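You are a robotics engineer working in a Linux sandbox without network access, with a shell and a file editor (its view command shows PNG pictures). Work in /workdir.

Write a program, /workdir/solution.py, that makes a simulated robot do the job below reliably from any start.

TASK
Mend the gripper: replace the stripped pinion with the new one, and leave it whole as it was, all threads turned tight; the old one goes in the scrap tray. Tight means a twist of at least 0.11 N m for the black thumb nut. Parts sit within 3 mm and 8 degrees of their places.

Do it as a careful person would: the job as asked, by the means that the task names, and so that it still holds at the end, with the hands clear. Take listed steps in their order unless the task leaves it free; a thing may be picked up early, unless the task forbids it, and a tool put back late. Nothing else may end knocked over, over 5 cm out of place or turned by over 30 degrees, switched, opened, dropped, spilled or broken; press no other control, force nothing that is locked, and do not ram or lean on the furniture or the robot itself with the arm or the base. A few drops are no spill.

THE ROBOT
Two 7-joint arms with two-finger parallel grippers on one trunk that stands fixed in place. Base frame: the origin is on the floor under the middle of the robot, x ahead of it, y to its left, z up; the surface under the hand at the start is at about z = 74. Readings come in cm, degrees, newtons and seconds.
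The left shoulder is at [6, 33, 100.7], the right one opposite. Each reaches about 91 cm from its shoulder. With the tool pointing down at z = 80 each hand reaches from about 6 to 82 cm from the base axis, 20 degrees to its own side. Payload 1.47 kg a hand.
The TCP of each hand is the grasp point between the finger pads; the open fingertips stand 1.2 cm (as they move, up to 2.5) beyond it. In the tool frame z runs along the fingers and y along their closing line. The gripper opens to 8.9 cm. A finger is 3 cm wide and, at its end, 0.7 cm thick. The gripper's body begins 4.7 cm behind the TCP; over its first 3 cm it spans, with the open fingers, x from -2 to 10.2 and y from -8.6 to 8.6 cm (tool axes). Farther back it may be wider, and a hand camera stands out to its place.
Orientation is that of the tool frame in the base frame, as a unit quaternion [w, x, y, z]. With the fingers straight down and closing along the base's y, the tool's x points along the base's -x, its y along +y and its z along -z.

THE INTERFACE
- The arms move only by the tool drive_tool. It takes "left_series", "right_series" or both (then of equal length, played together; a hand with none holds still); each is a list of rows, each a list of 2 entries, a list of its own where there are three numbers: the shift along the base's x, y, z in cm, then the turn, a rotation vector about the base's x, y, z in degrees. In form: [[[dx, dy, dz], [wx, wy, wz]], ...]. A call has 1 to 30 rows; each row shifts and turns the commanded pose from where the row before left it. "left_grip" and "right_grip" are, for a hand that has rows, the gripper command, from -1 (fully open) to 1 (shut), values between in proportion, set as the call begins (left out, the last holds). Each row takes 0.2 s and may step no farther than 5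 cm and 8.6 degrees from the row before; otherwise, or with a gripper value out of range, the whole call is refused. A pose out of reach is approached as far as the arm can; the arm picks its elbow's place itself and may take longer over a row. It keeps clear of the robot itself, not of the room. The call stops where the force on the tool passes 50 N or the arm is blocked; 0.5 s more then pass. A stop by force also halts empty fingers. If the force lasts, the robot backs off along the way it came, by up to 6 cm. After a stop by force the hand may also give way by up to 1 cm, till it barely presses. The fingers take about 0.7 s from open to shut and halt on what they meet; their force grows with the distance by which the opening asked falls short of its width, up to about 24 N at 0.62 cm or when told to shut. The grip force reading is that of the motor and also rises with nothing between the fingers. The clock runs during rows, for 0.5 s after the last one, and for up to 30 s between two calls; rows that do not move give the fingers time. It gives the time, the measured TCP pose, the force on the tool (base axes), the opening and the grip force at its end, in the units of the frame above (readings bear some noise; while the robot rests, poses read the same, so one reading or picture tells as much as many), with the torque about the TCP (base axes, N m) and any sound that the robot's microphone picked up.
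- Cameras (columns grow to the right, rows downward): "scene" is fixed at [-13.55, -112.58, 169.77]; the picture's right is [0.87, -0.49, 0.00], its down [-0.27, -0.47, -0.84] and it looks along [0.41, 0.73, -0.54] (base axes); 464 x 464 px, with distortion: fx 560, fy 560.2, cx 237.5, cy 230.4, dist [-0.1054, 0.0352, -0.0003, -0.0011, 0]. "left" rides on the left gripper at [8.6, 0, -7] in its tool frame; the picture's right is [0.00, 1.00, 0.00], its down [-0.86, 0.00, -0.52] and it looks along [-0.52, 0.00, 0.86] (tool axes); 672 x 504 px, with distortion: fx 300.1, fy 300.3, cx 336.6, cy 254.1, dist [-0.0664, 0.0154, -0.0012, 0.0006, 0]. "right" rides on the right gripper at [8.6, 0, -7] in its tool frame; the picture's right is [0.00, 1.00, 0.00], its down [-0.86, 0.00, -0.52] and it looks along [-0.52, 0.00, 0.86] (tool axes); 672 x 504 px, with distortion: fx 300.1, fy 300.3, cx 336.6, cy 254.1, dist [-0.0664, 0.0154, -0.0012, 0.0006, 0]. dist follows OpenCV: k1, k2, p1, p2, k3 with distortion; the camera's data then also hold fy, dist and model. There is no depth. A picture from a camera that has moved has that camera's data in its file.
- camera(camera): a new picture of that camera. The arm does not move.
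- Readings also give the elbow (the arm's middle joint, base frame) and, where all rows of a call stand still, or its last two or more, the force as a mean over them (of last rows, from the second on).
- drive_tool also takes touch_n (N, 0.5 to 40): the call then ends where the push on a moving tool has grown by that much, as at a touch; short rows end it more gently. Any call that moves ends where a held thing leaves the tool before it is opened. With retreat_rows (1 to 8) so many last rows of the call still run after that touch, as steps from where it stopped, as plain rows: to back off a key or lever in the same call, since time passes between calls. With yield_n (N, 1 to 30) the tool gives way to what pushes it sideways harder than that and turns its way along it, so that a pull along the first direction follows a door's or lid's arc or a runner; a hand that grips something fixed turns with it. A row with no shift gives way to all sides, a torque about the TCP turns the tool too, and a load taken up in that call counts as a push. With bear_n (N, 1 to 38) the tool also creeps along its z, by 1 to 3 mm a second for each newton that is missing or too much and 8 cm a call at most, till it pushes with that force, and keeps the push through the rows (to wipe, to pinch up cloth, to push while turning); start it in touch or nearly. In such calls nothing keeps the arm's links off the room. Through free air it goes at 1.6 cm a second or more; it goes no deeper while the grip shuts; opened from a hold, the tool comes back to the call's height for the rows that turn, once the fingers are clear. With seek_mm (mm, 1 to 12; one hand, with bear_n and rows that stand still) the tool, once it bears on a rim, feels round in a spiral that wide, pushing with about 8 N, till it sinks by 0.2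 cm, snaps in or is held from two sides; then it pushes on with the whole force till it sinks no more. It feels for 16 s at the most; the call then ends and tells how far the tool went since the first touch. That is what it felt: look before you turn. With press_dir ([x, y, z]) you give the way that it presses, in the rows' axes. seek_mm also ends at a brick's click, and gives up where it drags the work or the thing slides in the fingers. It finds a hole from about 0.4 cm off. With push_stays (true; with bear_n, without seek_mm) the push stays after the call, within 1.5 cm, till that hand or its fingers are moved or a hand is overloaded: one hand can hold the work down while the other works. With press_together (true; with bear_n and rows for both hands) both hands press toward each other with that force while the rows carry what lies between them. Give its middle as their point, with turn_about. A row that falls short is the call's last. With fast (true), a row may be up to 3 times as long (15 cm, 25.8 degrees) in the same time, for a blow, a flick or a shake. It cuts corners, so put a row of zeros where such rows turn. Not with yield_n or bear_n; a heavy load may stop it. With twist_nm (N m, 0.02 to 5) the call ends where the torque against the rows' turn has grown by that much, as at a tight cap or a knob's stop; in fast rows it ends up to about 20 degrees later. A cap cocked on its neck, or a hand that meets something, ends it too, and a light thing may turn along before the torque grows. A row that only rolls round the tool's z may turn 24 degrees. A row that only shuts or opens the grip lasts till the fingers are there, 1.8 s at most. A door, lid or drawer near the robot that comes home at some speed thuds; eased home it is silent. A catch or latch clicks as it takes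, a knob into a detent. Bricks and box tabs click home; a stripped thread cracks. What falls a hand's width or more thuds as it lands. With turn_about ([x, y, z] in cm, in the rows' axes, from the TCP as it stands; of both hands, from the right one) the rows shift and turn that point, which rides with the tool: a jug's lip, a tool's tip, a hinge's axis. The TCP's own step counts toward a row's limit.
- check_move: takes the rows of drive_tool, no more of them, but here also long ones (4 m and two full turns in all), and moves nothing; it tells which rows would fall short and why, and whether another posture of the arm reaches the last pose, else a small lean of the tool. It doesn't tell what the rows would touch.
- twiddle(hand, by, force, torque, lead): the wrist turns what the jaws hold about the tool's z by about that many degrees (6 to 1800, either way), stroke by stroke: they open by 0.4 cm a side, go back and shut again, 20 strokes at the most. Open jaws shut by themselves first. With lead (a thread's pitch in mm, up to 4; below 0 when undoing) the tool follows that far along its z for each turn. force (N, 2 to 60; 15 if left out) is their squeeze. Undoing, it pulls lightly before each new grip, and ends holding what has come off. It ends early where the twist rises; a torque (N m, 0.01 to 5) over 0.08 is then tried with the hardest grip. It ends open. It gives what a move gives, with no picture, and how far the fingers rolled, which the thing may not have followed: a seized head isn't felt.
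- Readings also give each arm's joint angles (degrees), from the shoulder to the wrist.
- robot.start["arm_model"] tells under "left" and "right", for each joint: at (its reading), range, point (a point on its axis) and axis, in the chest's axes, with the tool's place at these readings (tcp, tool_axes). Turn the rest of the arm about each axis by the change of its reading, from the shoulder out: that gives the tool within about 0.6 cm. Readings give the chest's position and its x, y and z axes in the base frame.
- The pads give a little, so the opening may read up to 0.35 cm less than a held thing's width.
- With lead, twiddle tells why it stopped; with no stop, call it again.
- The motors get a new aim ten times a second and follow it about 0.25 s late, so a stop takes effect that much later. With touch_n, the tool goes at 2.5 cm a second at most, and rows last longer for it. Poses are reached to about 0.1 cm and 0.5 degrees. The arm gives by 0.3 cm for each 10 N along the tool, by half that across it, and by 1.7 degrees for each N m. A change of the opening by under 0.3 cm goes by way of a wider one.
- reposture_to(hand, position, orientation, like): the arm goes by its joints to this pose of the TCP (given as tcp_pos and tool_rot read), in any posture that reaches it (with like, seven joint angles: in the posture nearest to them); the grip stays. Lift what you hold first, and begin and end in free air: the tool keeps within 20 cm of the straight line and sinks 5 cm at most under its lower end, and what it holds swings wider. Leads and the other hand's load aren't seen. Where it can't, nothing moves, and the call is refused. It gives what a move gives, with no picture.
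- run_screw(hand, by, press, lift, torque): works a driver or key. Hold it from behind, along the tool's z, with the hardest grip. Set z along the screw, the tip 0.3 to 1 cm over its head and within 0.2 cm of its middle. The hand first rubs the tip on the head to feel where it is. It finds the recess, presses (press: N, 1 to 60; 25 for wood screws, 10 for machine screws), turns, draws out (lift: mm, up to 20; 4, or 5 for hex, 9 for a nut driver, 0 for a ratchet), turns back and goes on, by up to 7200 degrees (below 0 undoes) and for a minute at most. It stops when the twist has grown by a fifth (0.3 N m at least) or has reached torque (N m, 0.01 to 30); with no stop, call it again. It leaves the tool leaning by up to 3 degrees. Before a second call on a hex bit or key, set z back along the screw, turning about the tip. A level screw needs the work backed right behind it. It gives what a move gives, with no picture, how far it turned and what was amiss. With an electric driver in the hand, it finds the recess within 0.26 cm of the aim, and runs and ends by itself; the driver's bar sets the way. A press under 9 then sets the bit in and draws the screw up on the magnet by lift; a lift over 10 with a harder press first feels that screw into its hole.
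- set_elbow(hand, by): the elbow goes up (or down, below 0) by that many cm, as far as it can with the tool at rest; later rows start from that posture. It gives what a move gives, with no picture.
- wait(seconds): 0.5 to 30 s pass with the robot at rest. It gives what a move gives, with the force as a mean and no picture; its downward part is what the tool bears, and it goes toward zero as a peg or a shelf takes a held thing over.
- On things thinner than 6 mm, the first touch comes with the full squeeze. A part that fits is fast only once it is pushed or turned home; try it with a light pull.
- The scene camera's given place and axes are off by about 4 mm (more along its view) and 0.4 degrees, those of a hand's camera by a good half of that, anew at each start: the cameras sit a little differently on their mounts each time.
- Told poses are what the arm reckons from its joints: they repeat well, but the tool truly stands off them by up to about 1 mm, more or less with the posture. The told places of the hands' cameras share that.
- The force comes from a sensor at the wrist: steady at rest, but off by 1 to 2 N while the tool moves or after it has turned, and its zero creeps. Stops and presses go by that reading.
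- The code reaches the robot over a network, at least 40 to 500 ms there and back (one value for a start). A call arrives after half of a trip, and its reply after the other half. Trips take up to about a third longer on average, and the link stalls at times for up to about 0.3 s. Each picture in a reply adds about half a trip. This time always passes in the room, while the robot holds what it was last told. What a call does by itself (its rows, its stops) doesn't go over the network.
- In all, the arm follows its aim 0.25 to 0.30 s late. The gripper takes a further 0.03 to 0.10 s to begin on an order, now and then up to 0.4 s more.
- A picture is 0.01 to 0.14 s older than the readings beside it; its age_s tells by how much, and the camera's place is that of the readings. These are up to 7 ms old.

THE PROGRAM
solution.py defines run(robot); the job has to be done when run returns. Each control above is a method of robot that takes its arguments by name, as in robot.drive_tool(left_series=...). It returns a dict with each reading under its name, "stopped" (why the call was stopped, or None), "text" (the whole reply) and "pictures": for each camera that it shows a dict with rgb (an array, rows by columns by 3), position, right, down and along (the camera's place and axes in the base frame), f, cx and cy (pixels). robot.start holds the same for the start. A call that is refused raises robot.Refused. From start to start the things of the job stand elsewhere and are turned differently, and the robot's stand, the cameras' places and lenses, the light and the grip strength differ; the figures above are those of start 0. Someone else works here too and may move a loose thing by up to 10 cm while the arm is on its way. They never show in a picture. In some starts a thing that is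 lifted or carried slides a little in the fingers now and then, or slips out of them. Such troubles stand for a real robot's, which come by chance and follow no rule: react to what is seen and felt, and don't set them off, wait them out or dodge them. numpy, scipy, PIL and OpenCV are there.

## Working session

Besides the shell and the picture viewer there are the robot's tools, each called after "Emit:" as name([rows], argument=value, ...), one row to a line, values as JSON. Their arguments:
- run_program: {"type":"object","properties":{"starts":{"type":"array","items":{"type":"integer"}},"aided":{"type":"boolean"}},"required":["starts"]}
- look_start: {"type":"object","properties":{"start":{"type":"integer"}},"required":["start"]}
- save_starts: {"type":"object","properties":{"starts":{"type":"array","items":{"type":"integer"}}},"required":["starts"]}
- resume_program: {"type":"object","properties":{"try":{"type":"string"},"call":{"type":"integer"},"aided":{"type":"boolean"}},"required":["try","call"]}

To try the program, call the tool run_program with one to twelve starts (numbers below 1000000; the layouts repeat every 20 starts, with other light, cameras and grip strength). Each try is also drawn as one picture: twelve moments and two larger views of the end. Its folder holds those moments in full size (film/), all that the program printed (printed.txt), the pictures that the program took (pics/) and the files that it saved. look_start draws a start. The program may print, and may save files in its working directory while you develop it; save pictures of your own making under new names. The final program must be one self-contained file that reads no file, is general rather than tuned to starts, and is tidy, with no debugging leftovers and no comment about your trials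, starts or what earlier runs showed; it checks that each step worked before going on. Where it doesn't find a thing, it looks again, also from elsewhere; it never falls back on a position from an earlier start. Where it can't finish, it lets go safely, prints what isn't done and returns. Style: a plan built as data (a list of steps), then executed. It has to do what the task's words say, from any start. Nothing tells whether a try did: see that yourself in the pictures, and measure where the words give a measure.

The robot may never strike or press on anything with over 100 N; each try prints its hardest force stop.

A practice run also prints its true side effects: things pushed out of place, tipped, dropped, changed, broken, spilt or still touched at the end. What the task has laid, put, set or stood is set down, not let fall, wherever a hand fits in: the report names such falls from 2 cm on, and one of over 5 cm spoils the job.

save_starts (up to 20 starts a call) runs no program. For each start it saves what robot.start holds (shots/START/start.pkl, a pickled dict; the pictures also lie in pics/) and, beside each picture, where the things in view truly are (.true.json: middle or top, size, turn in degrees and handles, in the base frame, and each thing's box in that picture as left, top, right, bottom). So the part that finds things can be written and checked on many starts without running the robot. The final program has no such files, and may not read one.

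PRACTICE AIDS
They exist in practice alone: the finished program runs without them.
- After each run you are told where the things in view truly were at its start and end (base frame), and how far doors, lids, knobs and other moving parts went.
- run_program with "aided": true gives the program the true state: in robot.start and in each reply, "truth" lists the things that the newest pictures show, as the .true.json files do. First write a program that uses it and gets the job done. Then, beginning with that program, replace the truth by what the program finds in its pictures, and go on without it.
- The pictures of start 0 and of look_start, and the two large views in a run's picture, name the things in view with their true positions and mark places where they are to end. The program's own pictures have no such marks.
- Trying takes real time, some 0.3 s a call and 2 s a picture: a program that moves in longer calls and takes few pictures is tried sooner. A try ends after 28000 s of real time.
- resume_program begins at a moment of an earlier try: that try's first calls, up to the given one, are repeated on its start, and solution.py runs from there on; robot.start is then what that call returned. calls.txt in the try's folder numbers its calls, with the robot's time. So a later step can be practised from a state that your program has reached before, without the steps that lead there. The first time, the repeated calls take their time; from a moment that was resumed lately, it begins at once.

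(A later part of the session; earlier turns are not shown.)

```bash
cd /workdir && wc -l src/*.py && cat build.py && cat src/a_geom.py src/b_parts.py
```

```text
  144 src/a_geom.py
  106 src/b_parts.py
  265 src/c_vision.py
  120 src/d_arm.py
  179 src/e_bench.py
  261 src/f_hands.py
  329 src/g_job.py
   95 src/z_debug.py
 1499 total
"""build.py [final] [state=path.pkl] [stop=N] [max_troubles=N] [pre=code] [extra=file]"""
import sys,glob,base64,zlib
src=''.join(open(f).read() for f in sorted(glob.glob('src/[a-y]_*.py')))
if 'final' not in sys.argv:
    o=dict(a.split('=',1) for a in sys.argv[1:]);o={k:int(v) if v.isdigit() else v for k,v in o.items()}
    st=base64.b64encode(zlib.compress(open(o.pop('state'),'rb').read())) if 'state' in o else None
    src+=f'\n\nOPT={o!r}\nSTATE={st!r}\n'+open('src/z_debug.py').read()+(open(o['extra']).read() if 'extra' in o else '')
compile(src,'solution.py','exec');open('solution.py','w').write(src);print(len(src.splitlines()),'lines')
"""Mend the rack-and-pinion gripper on the mat: strip it down, change its pinion, build it up again.

Every part is measured by fitting the edges of its shape to the hand cameras' pictures just before
it is handled. The last millimetre of each fit is found by feel. PLAN, at the end, lists the steps.
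"""
import copy

import cv2
import numpy as np
from scipy.spatial import cKDTree
from scipy.spatial.transform import Rotation

# ---------------------------------------------------------------- poses (4 x 4, cm, degrees)

UP = np.array([0.0, 0.0, 1.0])
ZERO = np.zeros(3)


def pose(at=ZERO, yaw=0.0, pitch=0.0, roll=0.0):
    T = np.eye(4)
    T[:3, :3] = Rotation.from_euler("ZYX", [yaw, pitch, roll], degrees=True).as_matrix()
    T[:3, 3] = at
    return T


def inverse(T):
    return np.linalg.inv(T)


def carry(T, points):
    return np.asarray(points, float) @ T[:3, :3].T + T[:3, 3]


def nudge(step):
    """The pose of a small shift (cm) and turn (rotation vector, degrees)."""
    T = np.eye(4)
    T[:3, :3] = Rotation.from_rotvec(step[3:], degrees=True).as_matrix()
    T[:3, 3] = step[:3]
    return T


def turn_between(A, B):
    """The rotation vector, in base axes, that turns pose A into pose B."""
    return Rotation.from_matrix(B[:3, :3] @ A[:3, :3].T).as_rotvec(degrees=True)


def yaw_of(T):
    return float(np.degrees(np.arctan2(T[1, 0], T[0, 0])))


def tilt_of(T):
    return float(np.degrees(np.arccos(np.clip(T[2, 2], -1, 1))))


def level(T):
    return pose(T[:3, 3], yaw_of(T))


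def raised(T, height):
    return pose(UP * height) @ T


def wrap(angle, period=360.0):
    return (angle + period / 2) % period - period / 2


def length(v):
    return np.linalg.norm(v, axis=-1)


# ---------------------------------------------------------------- shapes of the parts


def box(x0, x1, y0, y1):
    return np.array([[x0, y0], [x1, y0], [x1, y1], [x0, y1]], float)


def circle(radius, x=0.0, y=0.0, corners=24):
    a = np.arange(corners) * 2 * np.pi / corners
    return np.c_[x + radius * np.cos(a), y + radius * np.sin(a)]


def rounded(half_x, half_y, radius):
    a = np.radians(np.add.outer([0, 90, 180, 270], [0, 22.5, 45, 67.5, 90])).ravel()
    signs = np.repeat([[1, 1], [-1, 1], [-1, -1], [1, -1]], 5, axis=0)
    return signs * [half_x - radius, half_y - radius] + radius * np.c_[np.cos(a), np.sin(a)]


class Shape:
    """Convex solids that hide what lies behind them, and sample points on the edges that show."""

    def __init__(self, spacing=0.25):
        self.spacing = spacing
        self.solids = []
        self.corners = np.zeros((0, 3))
        self.samples = np.zeros((0, 13))  # point, tangent, both face normals, is a crease

    def edge(self, a, b, normal1=UP, normal2=UP, crease=True):
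        a, b = np.array(a, float), np.array(b, float)
        count = max(1, int(length(b - a) / self.spacing + 0.37))
        points = a + np.outer((np.arange(count) + 0.5) / count, b - a)
        rest = np.r_[(b - a) / length(b - a), normal1, normal2, crease]
        self.samples = np.vstack([self.samples, np.c_[points, np.tile(rest, (count, 1))]])

    def outline(self, polygon, z, normal=UP):
        for a, b in zip(polygon, np.roll(polygon, -1, axis=0)):
            self.edge([*a, z], [*b, z], normal, normal)

    def prism(self, polygon, low, high, axes=(0, 1, 2), edges="top side bottom", solid=True):
        """A counter-clockwise convex polygon in two of the axes, drawn out along the third."""
        frame = np.eye(3)[list(axes)]
        along = np.roll(polygon, -1, axis=0) - polygon
        normals = np.c_[along[:, 1], -along[:, 0], 0 * along[:, 0]] / length(along)[:, None] @ frame
        bottom, top = (np.c_[polygon, np.full(len(polygon), z)] @ frame for z in (low, high))
        for i, normal in enumerate(normals):
            j = (i + 1) % len(polygon)
            if "top" in edges:
                self.edge(top[i], top[j], normal, frame[2])
            if "bottom" in edges:
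                self.edge(bottom[i], bottom[j], normal, -frame[2])
            if "side" in edges:
                self.edge(bottom[i], top[i], normal, normals[i - 1], normal @ normals[i - 1] < 0.8)
        self.corners = np.vstack([self.corners, bottom, top])
        if solid:
            self.solids.append((np.vstack([normals, frame[2], -frame[2]]),
                                np.r_[np.sum(normals * bottom, axis=1), high, -low]))

    def hides(self, eye, points):
        """Which of the points have one of the solids between them and the eye (own frame)."""
        hidden = np.zeros(len(points), bool)
        for normals, offsets in self.solids:
            start = points @ normals.T - offsets + 0.01
            rate = (eye - points) @ normals.T
            cross = -start / np.where(np.abs(rate) < 1e-9, 1e-9, rate)
            enter = np.where(rate < -1e-9, cross, 0).max(axis=1)
            leave = np.where(rate >= -1e-9, cross, 1).min(axis=1)
            hidden |= enter < leave
        return hidden

    def distance(self, points):
        """About how near the nearest of the points comes to the solids (own frame)."""
        return min((points @ normals.T - offsets).max(axis=1).min() for normals, offsets in self.solids)


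# The body's frame: origin on the mat under its middle, y along the racks. Each part has its origin
# at its foot. The gripper looks the same when turned by half a turn; "side" is +1 or -1 along y.
FLOOR, DECK, COVER_TOP = 4.2, 5.1, 5.4
STUD, POST = (-2.3, 4.8), (2.1, 3.4)
POST_HEIGHT = 2.35
TEETH, PITCH_RADIUS = 14, 1.4
THREAD_PITCH, THREAD_LENGTH = 0.08, 0.46


def body_shape():
    shape = Shape(0.3)
    shape.prism(rounded(3.6, 4.75, 0.6), 0, 0.4, edges="")
    shape.prism(box(-2, 2, -3.3, 3.3), 0.4, 3.8, edges="")
    shape.prism(rounded(3.5, 6, 0.58), 3.77, FLOOR, edges="")
    shape.prism(rounded(3.5, 6, 0.58), 3.77, DECK, solid=False)
    shape.prism(circle(0.28, corners=12), FLOOR, 5.25, edges="side")
    pocket = np.array([[2.65, -4], [2.65, 5.235], [-1.4, 5.235], [-1.4, 4]])
    shape.outline(np.vstack([pocket, -pocket]), DECK)
    for side in (1, -1):
        for wall in (box(2.65, 3.5, -5.4, 5.4), box(-2.9, 2.9, 5.235, 6), box(-2.9, -1.4, 4, 5.6)):
            shape.prism(side * wall, 4.1, DECK, edges="")
        shape.prism(side * circle(0.22, *STUD, corners=12), DECK, 6.05, edges="side")
        shape.outline(side * box(-1.11, 1.11, 1.95, 3.75), 4.6)
    return shape


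def cover_shape():
    shape = Shape()
    shape.prism(rounded(2.9, 6, 0.52), 0, 0.3)
    shape.outline(circle(0.795), 0.3)
    for side in (1, -1):
        shape.prism(side * box(-1.49, 1.49, 1.31, 1.99), 0.3, 1.46)
        shape.outline(side * box(1.7, 2.5, 2.04, 4.75), 0.3)
        shape.outline(side * circle(0.245, *STUD, corners=12), 0.3)
    return shape


def nut_shape():
    shape = Shape(0.2)
    shape.prism(circle(0.775), 0, 1.19)
    shape.outline(circle(0.33, corners=16), 1.19)
    return shape


def pinion_shape():
    shape = Shape(0.2)
    shape.prism(circle(0.754), 0.88, 2.39)
    shape.outline(circle(0.307, corners=16), 2.39)
    shape.outline(circle(0.307, corners=16), 0, -UP)
    shape.prism(circle(1.5), 0, 0.7, edges="")
    return shape


def rack_shape():
    shape = Shape(0.2)
    shape.prism(box(-0.337, 0.337, -0.5, 0.5), 0.816, POST_HEIGHT)
    shape.prism(box(-0.437, 0.473, -5.2, 1), 0, 0.816, edges="top")
    return shape


def finger_shape():
    shape = Shape()
    shape.prism(box(-0.87, 2.85, -0.9, 0.9), 0, 1.35)
    blade = np.array([[-0.58, 1.35], [0.88, 1.35], [-0.07, 6.61], [-0.5, 6.81], [-0.58, 6.81]])
    shape.prism(blade, -0.894, 0.894, axes=(1, 2, 0))
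    shape.prism(box(-0.87, 0.87, -0.86, -0.58), 3.65, 6.66)
    return shape


def tray_shape():
    shape = Shape(0.5)
    shape.prism(rounded(3.96, 5.46, 1.1), 0, 2.05, edges="top", solid=False)
    shape.prism(rounded(4, 5.5, 1.1), 0, 0.4, edges="")
    return shape


def leaflet_shape():
    """The room kept free for the leaflet, which leans back behind the mat."""
    shape = Shape(2.0)
    for z in range(0, 28, 2):
        shape.edge([0.35 * z, -35, z], [0.35 * z, 35, z])
    return shape


FULL_GAP = 8.9


def tip_length(gap):
    """How far the robot's fingertips stand beyond the TCP: they swing on links."""
    return float(np.sqrt(5.5 ** 2 - ((gap - 1.78) / 2) ** 2) - 3.0)


def hand_shape(gap, whole=True):
    """The robot's hand in the tool frame; if not whole, only what its own camera sees of it."""
    shape, y, tip = Shape(1.0), gap / 2, tip_length(gap)
    pad = np.array([[y, tip], [y, -4.7], [y + 1.6, -4.7], [y + 0.7, tip]])
    link = np.array([[y + 0.9, tip - 3.7], [0, -6.5], [y + 5.2, -6.5], [y + 5.2, tip - 6.4], [y + 2.1, tip - 3.7]])
    for outline, half_width in ((pad, 1.5), (link, 1.3)):
        for polygon in (outline, outline[::-1] * [-1, 1]):
            shape.prism(polygon, -half_width, half_width, axes=(1, 2, 0))
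    shape.prism(box(-2.5, 10.4 if whole else 2.5, -5.5, 5.5), -7.7, -4.7)
    if whole:
        shape.prism(box(-6, 11, -5.5, 5.5), -22, -7.7)
    return shape
```

```bash
cd /workdir && cat src/c_vision.py src/d_arm.py
```

```text
# ---------------------------------------------------------------- finding shapes in pictures

COLOURS = {  # lowest and highest hue, saturation and value, with the mat as the neutral grey of value 1
    "mat": ((-120, 0.0, 0.5), (240, 0.14, 1.4)),
    "teal": ((145, 0.22, 0.15), (200, 1, 9)),
    "orange": ((13, 0.45, 0.3), (33, 1, 9)),
    "red": ((-15, 0.35, 0.3), (12, 1, 9)),
    "brass": ((34, 0.48, 0.2), (75, 1, 9)),
    "beige": ((25, 0.12, 0.4), (65, 0.45, 9)),
    "black": ((-120, 0.0, 0.0), (240, 0.4, 0.52)),
}
CELL = 0.3
CELLS = np.stack(np.meshgrid(np.arange(15, 85, CELL), np.arange(-55, 60, CELL), 0.0), axis=-1)[:, :, 0]


class Thing:
    """A shape and its pose, which is relative to the parent if it has one."""

    def __init__(self, name, shape, local=None, parent=None):
        self.name, self.shape, self.local, self.parent = name, shape, local, parent

    @property
    def pose(self):
        return self.local if self.parent is None else self.parent.pose @ self.local

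    @property
    def at(self):
        return self.pose[:3, 3].copy()

    @property
    def points(self):
        return carry(self.pose, np.vstack([self.shape.corners, self.shape.samples[:, :3]]))

    def put(self, T, parent=None):
        self.parent = parent
        self.local = T.copy() if parent is None else inverse(parent.pose) @ T


def stand_in(thing, scene):
    """A copy of the thing to try poses with, and the rest of the scene, in which its riders follow the copy."""
    trial = copy.copy(thing)
    return trial, [Thing(other.name, other.shape, other.local, trial) if other.parent is thing else other
                   for other in scene if other is not thing]


class View:
    """A picture. `mount.local` corrects the camera's told pose; `blockers` stand in the way."""

    def __init__(self, picture, mount=None, blockers=()):
        self.mount = mount or Thing("mount", None, np.eye(4))
        self.blockers = list(blockers)
        self.told = np.eye(4)
        axes = np.array([picture["right"], picture["down"], picture["along"]], float).T
        self.told[:3, :3] = Rotation.from_matrix(axes).as_matrix()
        self.told[:3, 3] = picture["position"]
        self.focal = np.array([picture["f"], picture.get("fy", picture["f"])], float)
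        self.centre = np.array([picture["cx"], picture["cy"]], float)
        self.dist = np.array(picture.get("dist", np.zeros(5)), float)
        self.rgb = cv2.GaussianBlur(np.asarray(picture["rgb"], np.float32), (0, 0), 0.6)
        self.slopes = [cv2.Sobel(self.rgb, -1, dx, 1 - dx, scale=1 / 8) for dx in (1, 0)]
        brightness = cv2.blur(self.rgb.mean(axis=2), (5, 5))
        grain = np.median(length(self.slopes[0][::4, ::4]))
        self.faint = (1.2 * grain + 0.3 + 0.015 * brightness).astype(np.float32)

    @property
    def pose(self):
        return self.told @ self.mount.local

    def blurred(self, sigma):
        """The same view with edges that are felt from farther off."""
        other = copy.copy(self)
        other.slopes = [cv2.GaussianBlur(slope, (0, 0), sigma) * np.hypot(1, 0.7 * sigma) for slope in self.slopes]
        return other

    def coloured(self, colour, mat_points):
        """1 where the picture has this colour; "outline" stands for any clear edge."""
        if colour == "outline":
            sharp = np.hypot(length(self.slopes[0]), length(self.slopes[1])) > 1.3 * self.faint
            return cv2.dilate(sharp.astype(np.float32), np.ones((5, 5)))
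        pixels = self.project(mat_points[self.sees(mat_points)])
        neutral = self.sample(self.rgb, pixels[None]) if len(pixels) > 30 else self.rgb[::4, ::4]
        hsv = cv2.cvtColor(self.rgb / (np.median(neutral, axis=(0, 1)) + 1), cv2.COLOR_RGB2HSV)
        hsv[..., 0] = wrap(hsv[..., 0] - 60) + 60
        low, high = COLOURS[colour]
        mask = np.all((hsv >= low) & (hsv <= high), axis=2).astype(np.float32)
        return cv2.erode(mask, np.ones((7, 7))) if colour == "mat" else cv2.dilate(mask, np.ones((3, 3)))

    def project(self, points):
        q = carry(inverse(self.pose), points)
        x, y = (np.clip(q[..., i] / np.maximum(q[..., 2], 0.1), -3, 3) for i in (0, 1))
        k1, k2, p1, p2, k3 = self.dist
        r2 = x * x + y * y
        gain = 1 + r2 * (k1 + r2 * (k2 + r2 * k3))
        bent = np.stack([x * gain + 2 * p1 * x * y + p2 * (r2 + 2 * x * x),
                         y * gain + p1 * (r2 + 2 * y * y) + 2 * p2 * x * y], axis=-1)
        return bent * self.focal + self.centre

    def inside(self, pixels):
        return np.all((pixels > 4) & (pixels < np.array(self.rgb.shape[1::-1]) - 5), axis=-1)

    @staticmethod
    def sample(image, pixels):
        return cv2.remap(np.asarray(image, np.float32), pixels.astype(np.float32), None, cv2.INTER_LINEAR,
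                         borderMode=cv2.BORDER_REPLICATE)

    def contrast(self, pixels, normals):
        """The strength of edges with these normals, in units of the faintest one that counts."""
        gx, gy = (self.sample(slope, pixels) for slope in self.slopes)
        nx, ny = normals[..., :1], normals[..., 1:]
        across, along = length(gx * nx + gy * ny), length(gy * nx - gx * ny)
        return np.maximum(across - along, 0) / self.sample(self.faint, pixels)

    def sees(self, points, things=()):
        seen = self.inside(self.project(points))
        for thing in [*things, *self.blockers]:
            back = inverse(thing.pose)
            seen[seen] = ~thing.shape.hides(carry(back, self.pose[:3, 3]), carry(back, points[seen]))
        return seen

    def edges(self, thing, scene=()):
        """The thing's edge points that show, with their pixels and their normals in the picture."""
        T, s = thing.pose, thing.shape.samples
        sight = carry(inverse(T), self.pose[:3, 3]) - s[:, :3]
        front1, front2 = (np.sum(sight * s[:, i:i + 3], axis=1) > 0 for i in (6, 9))
        s = s[(front1 != front2) | (front1 & (s[:, 12] > 0))]
        s = s[self.sees(carry(T, s[:, :3]), {thing, *scene})]
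        points = carry(T, s[:, :3])
        pixels = self.project(points)
        tangents = self.project(carry(T, s[:, :3] + 0.01 * s[:, 3:6])) - pixels
        return points, pixels, tangents[:, ::-1] * [1, -1] / (length(tangents)[:, None] + 1e-9)

    def match(self, pixels, normals, reach):
        """How far along each normal the likeliest edge lies (pixels), and how sure it is."""
        steps = np.arange(-reach - 0.5, reach + 0.75, 0.5)
        lines = pixels[:, None] + steps[:, None] * normals[:, None]
        sideways = (normals[:, ::-1] * [1, -1])[:, None]
        g = np.mean([self.contrast(lines + k * sideways, normals[:, None]) for k in (-1, 0, 1)], axis=0)
        g = cv2.GaussianBlur(g, (5, 1), 0.8, borderType=cv2.BORDER_REPLICATE)
        before, here, after = g[:, :-2], g[:, 1:-1], g[:, 2:]
        merit = np.where((here > before) & (here >= after) & (here > 0.6), np.sqrt(here), 0)
        best = np.argmax(merit * np.exp(-(steps[1:-1] / reach) ** 2), axis=1)
        b, h, a, m = (v[np.arange(len(best)), best] for v in (before, here, after, merit))
        offset = steps[1:-1][best] + np.clip(0.25 * (a - b) / (2 * h - a - b + 1e-6), -0.25, 0.25)
        return offset, (m > 0) * h ** 2 / (h ** 2 + 2)

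    def support(self, thing, scene=()):
        """The share of the thing's edges that the picture bears out."""
        _, pixels, normals = self.edges(thing, scene)
        if len(pixels) < 8:
            return 0.0
        offset, sure = self.match(pixels, normals, 1.5)
        return float(np.mean(np.minimum(2 * sure, 1) * np.exp(-(offset / 1.2) ** 4)))

    def sweep(self, thing, poses, shifts, scene=()):
        """Each of the poses with the shift that suits it best, the likeliest first."""
        (trial, scene), scored = stand_in(thing, scene), []
        for T in poses:
            trial.put(T)
            points, _, normals = self.edges(trial, scene)
            if len(points) < 8:
                continue
            thin = slice(None, None, 1 + len(points) // 160)
            pixels = self.project(points[thin] + shifts[:, None])
            g = self.contrast(pixels, normals[thin]) * self.inside(pixels)
            scores = np.sum(g / (g + 2), axis=1) / (g.shape[1] + 5)
            scored.append((scores.max(), pose(shifts[scores.argmax()]) @ T))
        return [T for _, T in sorted(scored, key=lambda entry: -entry[0])]


def grid(reach, step, axes=((1, 0, 0), (0, 1, 0))):
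    ticks = np.arange(-round(reach / step), round(reach / step) + 1) * step
    return np.stack(np.meshgrid(*[ticks] * len(axes)), axis=-1).reshape(-1, len(axes)) @ np.array(axes, float)


def refine(views, free, shown, scene=(), reaches=(3, 2, 1.5, 1.5)):
    """Adjust poses till the edges of the things `shown` lie on those in the pictures.

    `free` maps each thing (or camera mount) that may move to its leeway: three shifts and
    three turns in its own frame."""
    column = {thing: 6 * i for i, thing in enumerate(free)}
    stiffness = 1 / np.maximum(np.concatenate(list(free.values())), 1e-4) ** 2
    moved = np.zeros(len(stiffness))
    for reach in reaches:
        rows, offsets, weights = [], [], []
        for view, thing in [(v, t) for v in views for t in shown]:
            points, pixels, normals = view.edges(thing, [*shown, *scene])
            if not len(points):
                continue
            pull = np.stack([np.sum((view.project(points + e) - pixels) * normals, axis=1) * 100
                             for e in 0.01 * np.eye(3)], axis=1)
            J = np.zeros((len(points), len(moved)))
            for mover, frame, sign in ((thing, thing, 1), (thing.parent, thing.parent, 1), (view.mount, view, -1)):
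                if mover in column:
                    own = sign * pull @ frame.pose[:3, :3]
                    twist = np.radians(np.cross(carry(inverse(frame.pose), points), own))
                    J[:, column[mover]:column[mover] + 6] = np.c_[own, twist]
            offset, sure = view.match(pixels, normals, reach)
            rows.append(J)
            offsets.append(offset)
            weights.append(sure)
        if not rows:
            return
        J, offset, sure = np.vstack(rows), np.concatenate(offsets), np.concatenate(weights)
        step = np.zeros(len(moved))
        for scale in reach * np.array([1, 0.6, 0.4, 0.3, 0.3]):
            w = sure / (1 + ((offset - J @ step) / scale) ** 2)
            step = np.linalg.solve((J.T * w) @ J + np.diag(stiffness), (J.T * w) @ offset - stiffness * moved)
        moved += step
        for thing, i in column.items():
            thing.local = thing.local @ nudge(step[i:i + 6])


def best_fit(views, thing, guesses, leeway, scene):
    """The pose, refined from one of the guesses, that the views bear out best, and how well."""
    (trial, scene), best = stand_in(thing, scene), (thing.pose, 0.0)
    for guess in guesses:
        trial.put(guess)
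        refine(views, {trial: leeway}, [trial], scene, reaches=(4, 3, 2, 1.5, 1.5))
        support = np.mean([view.support(trial, scene) for view in views])
        if support > best[1]:
            best = (trial.pose, support)
    return best


def chart(views, colour, z, mat_points, scene=()):
    """For each cell of the bench at height z: how many views show this colour there, and how many see it."""
    points = (CELLS + UP * z).reshape(-1, 3)
    votes, seen = np.zeros((2, *CELLS.shape[:2]))
    for view in views:
        visible = view.sees(points, scene).reshape(seen.shape)
        votes += visible * view.sample(view.coloured(colour, mat_points), view.project(CELLS + UP * z))
        seen += visible
    return votes, seen


def patches(marked, bridge):
    """The patches of marked cells, joined over gaps up to `bridge`: middle, yaw, width, length, area."""
    size = 2 * int(bridge / CELL / 2) + 1
    joined = cv2.dilate(marked.astype(np.uint8), cv2.getStructuringElement(cv2.MORPH_ELLIPSE, (size, size)))
    count, labels = cv2.connectedComponents(joined)
    found = []
    for label in range(1, count):
        cells = CELLS[(labels == label) & marked][:, :2]
        middle, (a, b), angle = cv2.minAreaRect(cells.astype(np.float32))
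        yaw = wrap(angle + 90 * (a > b), 180)
        found.append((np.array([*middle, 0.0]), yaw, min(a, b) + CELL, max(a, b) + CELL, len(cells) * CELL ** 2))
    return found


def tooth_phase(view, pinion, scene):
    """The angle of a tooth from the pinion's y axis, and how clearly the ring of teeth shows."""
    a = np.radians(np.arange(0, 360, 1.5))
    spokes = np.c_[-np.sin(a), np.cos(a), 0 * a]
    rings = carry(pinion.pose, np.array([1.35, 1.45, 1.55, 2.1])[:, None, None] * spokes + 0.35 * UP)
    rgb = view.sample(view.rgb, view.project(rings))
    warmth = (rgb[..., 0] - rgb[..., 2]) / (rgb.sum(axis=2) + 30)
    glare = np.maximum(rgb.sum(axis=2) / np.median(rgb[-1].sum(axis=1)) - 1.1, 0)
    seen = view.sees(rings[2], [other for other in scene if other is not pinion])
    signal = (warmth + 0.2 * glare)[:3].mean(axis=0)
    period = round(len(a) / TEETH)
    signal -= np.convolve(np.tile(signal, 3), np.ones(period) / period, "same")[len(a):-len(a)]
    wave = np.sum(seen * signal * np.exp(1j * TEETH * a))
    return np.degrees(np.angle(wave)) / TEETH, abs(wave) / (np.sum(seen * np.abs(signal)) + 1e-6)


# ---------------------------------------------------------------- the arms

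DOWN = pose(pitch=180)  # the tool's pose at yaw 0: fingers down, camera toward the robot
OUTWARD, ACROSS = 270, 180  # times the side: yaws with the camera on the arm's own side, or on the far side
REACH = 71.0


class Trouble(Exception):
    """A step did not go as planned."""


def tool_pose(coordinates):
    return pose(coordinates[:3], *coordinates[3:]) @ DOWN


class Arm:
    """An arm. `aim` follows its commanded pose as x, y, z, yaw (unwrapped along the wrist's range), pitch, roll."""

    def __init__(self, robot, side):
        self.robot, self.side = robot, side
        self.name = "left" if side > 0 else "right"
        self.shoulder = np.add(robot.start["chest position"], robot.start["arm_model"][self.name]["point"][0])
        self.tool = Thing(self.name + " hand", None)
        self.mount = Thing(self.name + " camera", None, np.eye(4))
        self.load = None
        self.read(robot.start)
        self.aim = self.measured.copy()
        self.camera = inverse(self.tool.pose) @ View(robot.start["pictures"][self.name]).told

    def read(self, reply):
        w, x, y, z = reply[self.name + "_tool_rot"]
        T = pose(reply[self.name + "_tcp_pos"])
        T[:3, :3] = Rotation.from_quat([x, y, z, w]).as_matrix()
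        self.tool.local = T
        self.measured = self.coordinates(T, reply[self.name + "_joint angles"][6])
        self.gap = float(np.clip(reply[self.name + "_finger_gap"], 0, FULL_GAP))
        self.twist = reply[self.name + "_torque"][2]
        self.stop = reply.get("stopped") or ""
        self.heard = " ".join(line for line in reply["text"].splitlines() if line.startswith("heard"))

    def middle_yaw(self, at):
        """The yaw at which the wrist is in the middle of its range."""
        return np.degrees(np.arctan2(at[1] - self.shoulder[1], at[0] - self.shoulder[0])) + 180 * self.side

    def coordinates(self, T, wrist=0.0):
        yaw, pitch, roll = Rotation.from_matrix((T @ DOWN)[:3, :3]).as_euler("ZYX", degrees=True)
        near = self.middle_yaw(T[:3, 3]) + self.side * wrist
        return np.r_[T[:3, 3], near + wrap(yaw - near), pitch, roll]

    def reaches(self, T):
        at = T[:3, 3]
        return length((at - self.shoulder)[:2]) < REACH and abs(self.coordinates(T)[3] - self.middle_yaw(at)) < 172

    def drive(self, rows, gap=None, **options):
        """Play the rows. Gives False if they ended at the touch or twist asked for."""
        options[self.name + "_series"] = np.reshape(rows, (-1, 2, 3)).astype(float).tolist()
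        if gap is not None:
            options[self.name + "_grip"] = float(np.clip(1 - 2 * gap / FULL_GAP, -1, 1))
        try:
            self.read(self.robot.drive_tool(**options))
        except self.robot.Refused as refusal:
            raise Trouble(f"a move was refused: {refusal}") from refusal
        unasked = self.stop and ("asked" not in self.stop or "other arm" in self.stop)
        if unasked or (self.load and self.gap < 0.4):
            self.aim = self.measured.copy()
            raise Trouble(self.stop or f"the {self.load.name} has left the hand")
        return not self.stop

    def move(self, *goals, pace=3.0, touch=None):
        """Go through the poses at `pace` cm a row. Gives False if a push of `touch` N ended it."""
        way = [self.aim]
        for goal in goals:
            step = self.coordinates(goal) - way[-1]
            count = int(max(length(step[:3]) / pace, np.abs(step[3:]).sum() / 8.3)) + 1
            way += [way[-1] + step * min(k + 1, count) / count for k in range(count + 1)]
        for first in range(0, len(way) - 1, 30):
            leg = np.array(way[first:first + 31])
            poses = [tool_pose(c) for c in leg]
            rows = [np.r_[(B - A)[:3, 3], turn_between(A, B)] for A, B in zip(poses, poses[1:])]
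            if not self.drive(rows, **({"touch_n": touch} if touch else {})):
                line = np.vstack([np.linspace(a, b, 20) for a, b in zip(leg, leg[1:])])
                self.aim = line[np.argmin(length(line[:, :3] - self.measured[:3]))]
                return False
            self.aim = leg[-1]
        miss = self.measured - self.aim
        if length(miss[:3]) > 1 or length(miss[3:]) > 5:
            self.aim = self.measured.copy()
            raise Trouble(f"the {self.name} arm fell short of its goal")
        if not touch:
            self.aim = self.aim + 0.4 * miss
        return True

    def shift(self, by, **options):
        return self.move(pose(by) @ tool_pose(self.aim), **options)

    def grip(self, gap):
        self.drive(np.zeros(6), gap)

    def roll(self, angle, gap=None, to=None, pace=23.5, **options):
        """Set the gap, step to the point `to`, then roll about the fingers (counter-clockwise from above)."""
        start = tool_pose(self.aim)
        count = int(abs(angle) / pace) + 1
        step = ZERO if to is None else to - self.aim[:3]
        rows = [np.zeros(6)] * (gap is not None) + [np.r_[step, ZERO]] * (to is not None)
        rows += [np.r_[ZERO, -start[:3, 2] * angle / count]] * count
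        if not self.drive(rows, gap, **options):
            self.aim = self.measured.copy()
            return False
        self.aim = self.coordinates(pose(step) @ start @ pose(yaw=-angle))
        self.aim[3] = self.measured[3] + wrap(self.aim[3] - self.measured[3])
        return True

    def wiggle(self, radius, swing, press=3.0):
        """Go once round a small circle, swinging the yaw to and fro, while pressing lightly."""
        a = np.linspace(0, 2 * np.pi, 9)
        ring = np.c_[radius * np.cos(a), radius * np.sin(a), np.zeros((9, 3)), swing * np.sin(2 * a)]
        self.drive(np.diff(np.vstack([np.zeros(6), ring, np.zeros(6)]), axis=0), bear_n=press)
        self.aim[2] = self.measured[2] - 0.02 * press
```

```bash
cd /workdir && cat src/e_bench.py
```

```text
# ---------------------------------------------------------------- the things on the bench

ON_MAT = [0.4, 0.4, 0.04, 0.25, 0.25, 4]  # leeway of something that stands on the mat
SEEN = 0.5  # the share of its edges that must show for a thing to count as seen

# Per kind of part: its colour and the height at which that shows; the width gripped, the opening
# before, the fingertips' height on it and the yaws it may be gripped at; the turn after which it
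# looks the same; its leeway when mounted; the pitch and roll at which it can come to rest.
ALL_ROUND = range(0, 360, 15)
KINDS = {
    "body": dict(shape=body_shape, colour="teal", middle=4.5, period=180),
    "tray": dict(shape=tray_shape, colour="red", middle=1.8, period=180),
    "rack": dict(shape=rack_shape, play=[0.04, 0.3, 0.01, 0.2, 1.5, 0.7]),
    "finger": dict(shape=finger_shape, colour="orange", middle=1.0, width=1.79, opening=4.0, grip=2.15,
                   yaws=[OUTWARD], period=360, play=[0.1, 0.3, 0.15, 1, 2, 1],
                   rests=[(0, 0), (0, 90), (0, -90), (0, -100), (-90, 0), (110, 0)]),
    "nut": dict(shape=nut_shape, colour="black", middle=0.6, width=1.5, opening=3.0, grip=0.2,
                yaws=ALL_ROUND, period=0, play=[0.02, 0.02, 0.3, 0.5, 0.5, 0], rests=[(0, 0), (90, 0)]),
    "cover": dict(shape=cover_shape, colour="outline", middle=0.3, width=4.0, opening=5.4, grip=0.55,
                  yaws=[0, 180], period=180, play=[0.02, 0.02, 0.15, 0.3, 0.3, 0.2], rests=[(0, 0), (0, 180)]),
    "pinion": dict(shape=pinion_shape, colour="brass", middle=0.8, width=1.5, opening=3.0, grip=1.25,
                   yaws=ALL_ROUND, period=0, play=[0.03, 0.03, 0.15, 0.3, 0.3, 0],
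                   rests=[(0, 0), (115, 0)]),
}


class Part(Thing):
    """A thing of one of the KINDS. `seat` is its place on the body; `lost` says that it must be looked for."""

    rests = [(0, 0)]

    def __init__(self, name, kind, seat=None, parent=None, **changes):
        self.__dict__.update(KINDS[kind], **changes)
        super().__init__(name, self.shape(), np.eye(4) if seat is None else seat.copy(), parent)
        self.kind, self.seat, self.lost = kind, seat, parent is None

    @property
    def offset(self):
        """How far a mounted part is from its seat, in the seat's axes."""
        return (inverse(self.seat) @ self.local)[:3, 3]


def end(side):
    return pose(yaw=90 - 90 * side)


class Bench:
    """What is known about the things on the bench, and the looks that keep it up to date."""

    def __init__(self, robot):
        self.robot = robot
        self.arms = {side: Arm(robot, side) for side in (1, -1)}
        self.body = body = Part("gripper body", "body")
        self.tray = Part("scrap tray", "tray")
        self.cover = Part("cover", "cover", pose(UP * DECK), body)
        self.old_pinion = Part("stripped pinion", "pinion", pose(UP * FLOOR), body, colour="beige")
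        self.new_pinion = Part("new pinion", "pinion", pose(UP * FLOOR))
        self.racks, self.nuts, self.fingers = (
            {side: Part(f"{arm.name} {kind}", kind, end(side) @ pose(at), body) for side, arm in self.arms.items()}
            for kind, at in (("rack", [*POST, FLOOR]), ("nut", [*STUD, COVER_TOP]), ("finger", [0, POST[1], 5.48])))
        self.parts = [body, self.tray, self.cover, self.old_pinion, self.new_pinion,
                      *self.racks.values(), *self.nuts.values(), *self.fingers.values()]
        self.leaflet = Thing("leaflet", leaflet_shape(), pose([100, 0, 0]))
        self.mat_z = 74.8  # a first guess, replaced by touching the mat
        between = (self.arms[1].tool.at + self.arms[-1].tool.at) / 2
        self.mat_points = grid(12, 1.5) + [between[0] + 5, between[1], self.mat_z]
        self.bare = np.zeros(CELLS.shape[:2], bool)
        self.near_mat = np.ones(CELLS.shape[:2], bool)

    @property
    def scene(self):
        """The things whose places are known, except those in a hand."""
        return [part for part in self.parts if not part.lost and
                (part.parent is None or (part.parent is self.body and not self.body.lost))]

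    def mounted(self, part):
        return part.parent is self.body

    def view(self, arm, picture):
        view = View(picture, arm.mount)
        arm.tool.local = view.told @ inverse(arm.camera)
        view.blockers = [Thing("hand", hand_shape(other.gap, other is not arm), other.tool.pose)
                         for other in self.arms.values()]
        return view

    def look(self, arm):
        view = self.view(arm, self.robot.camera(camera=arm.name)["pictures"][arm.name])
        if arm.load:
            self.sight_load(view, arm)
            view.blockers.append(Thing("load", arm.load.shape, arm.load.pose))
        return view

    def sight_load(self, view, arm):
        """See whether the held part has slid or swivelled between the pads."""
        part, tool = arm.load, arm.tool.pose
        pivot = tool @ pose(carry(part.local, UP * (part.grip + 0.5)))
        poses = [pivot @ pose(pitch=angle) @ inverse(pivot) @ part.pose for angle in range(-20, 21, 4)]
        guesses = view.blurred(1.5).sweep(part, poses, grid(1.2, 0.1, (tool[:3, 0], tool[:3, 2])))
        T, support = best_fit([view], part, guesses[:2], [0.1, 0.1, 0.1, 2, 2, 0.5], ())
        if support > max(view.support(part) + 0.35, SEEN):
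            part.put(T, arm.tool)

    def sight(self, view, part):
        """Measure anew a part that is about where it was. Gives whether it is there."""
        if self.mounted(part):
            loose = np.array(part.play[:3]) > 0.12
            start = self.body.pose @ part.seat
            way = start[:3, np.argmax(part.play[:3])]
            poses = [start @ pose(part.offset * loose)]
            shifts, leeway = grid(0.8, 0.04, [way]), part.play
        else:
            start = level(part.pose) if tilt_of(part.pose) < 4 else part.pose
            if abs(start[2, 3] - self.mat_z) < 0.25:
                start[2, 3] = self.mat_z
            poses = [start @ pose(yaw=yaw) for yaw in (range(-6, 7, 2) if part.period else [0])]
            shifts, leeway = grid(1.0, 0.1), ON_MAT
        guesses = view.blurred(1.2).sweep(part, poses, shifts, self.scene)
        T, support = best_fit([view], part, [*guesses[:1], poses[len(poses) // 2]], leeway, self.scene)
        if support > SEEN:
            part.put(T, part.parent)
        return support > SEEN

    def confirm(self, view, *parts):
        for part in parts:
            if not self.sight(view, part):
                part.lost = part.kind != "rack"
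                raise Trouble(f"the {part.name} is not where it was")

    def identify(self, views, part):
        """Look for a lost part in the views: by its colour first, then by its shape. Gives whether it is found."""
        votes, seen = chart(views, part.colour, self.mat_z + part.middle, self.mat_points, self.scene)
        marked = (votes > 0.45 * seen) & (votes > min(len(views), 2) - 0.7) & self.near_mat
        radius = length(np.ptp(part.shape.corners, axis=0)) / 2
        best, scene = (None, SEEN), self.scene + [other for other in self.parts if other.parent is part]
        for middle, *_ in sorted(patches(marked, radius / 2), key=lambda patch: -patch[4])[:3]:
            middle[2] = self.mat_z
            near = [view for view in views if view.sees(middle[None] + UP * part.middle, self.scene)[0]]
            near = sorted(near, key=lambda view: length(view.pose[:3, 3] - middle))[:2]
            if not near:
                continue
            step = 0.1 + 0.03 * radius
            poses = self.resting_poses(part, middle, np.degrees(3 * step / radius))
            guesses = near[0].blurred(8 * step).sweep(part, poses, grid(0.6 * radius + 0.2, step), scene)
            fits = [best_fit([view], part, guesses[:4], [0.3, 0.3, 0.05, 0.5, 0.5, 5], scene) for view in near]
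            support = np.mean([fit[1] for fit in fits])
            if support > best[1]:
                best = (max(fits, key=lambda fit: fit[1])[0], support)
        if best[0] is not None:
            part.put(best[0])
            part.lost = False
        return not part.lost

    def resting_poses(self, part, middle, yaw_step):
        poses = []
        for pitch, roll in part.rests:
            lying = pose(pitch=pitch, roll=roll)
            corners = carry(lying, part.shape.corners)
            lying = pose(-np.r_[(corners.min(axis=0) + corners.max(axis=0))[:2] / 2, corners[:, 2].min()]) @ lying
            period = part.period or (360 if pitch % 180 else 1)
            poses += [pose(middle, yaw) @ lying for yaw in np.arange(-period / 2, period / 2, yaw_step)]
        return poses

    def map_mat(self, views):
        """Find the mat's outline and where it is bare."""
        votes, seen = chart(views, "mat", self.mat_z, grid(12, 1.5) + self.body.at, self.scene)
        plain = votes > 0.65 * seen
        middle, yaw, width, long, _ = max(patches(plain, 0), key=lambda patch: patch[4])
        mat = pose(middle + UP * self.mat_z, yaw)
        beyond = (np.abs(carry(inverse(mat), CELLS)[..., :2]) - [width / 2, long / 2]).max(axis=2)
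        self.bare, self.near_mat = plain & (beyond < 0), beyond < 3
        self.mat_points = CELLS[::5, ::5][self.bare[::5, ::5]] + UP * self.mat_z
        self.leaflet.put(pose([CELLS[beyond < 0][:, 0].max() + 2.5, middle[1], self.mat_z]))

    def update_bare(self, view):
        votes, seen = chart([view], "mat", self.mat_z, self.mat_points, self.scene)
        fresh = cv2.erode(seen, np.ones((5, 5))) * (length((CELLS - view.pose[:3, 3])[..., :2]) < 20) > 0
        self.bare[fresh & (votes < 0.5)] = False
```

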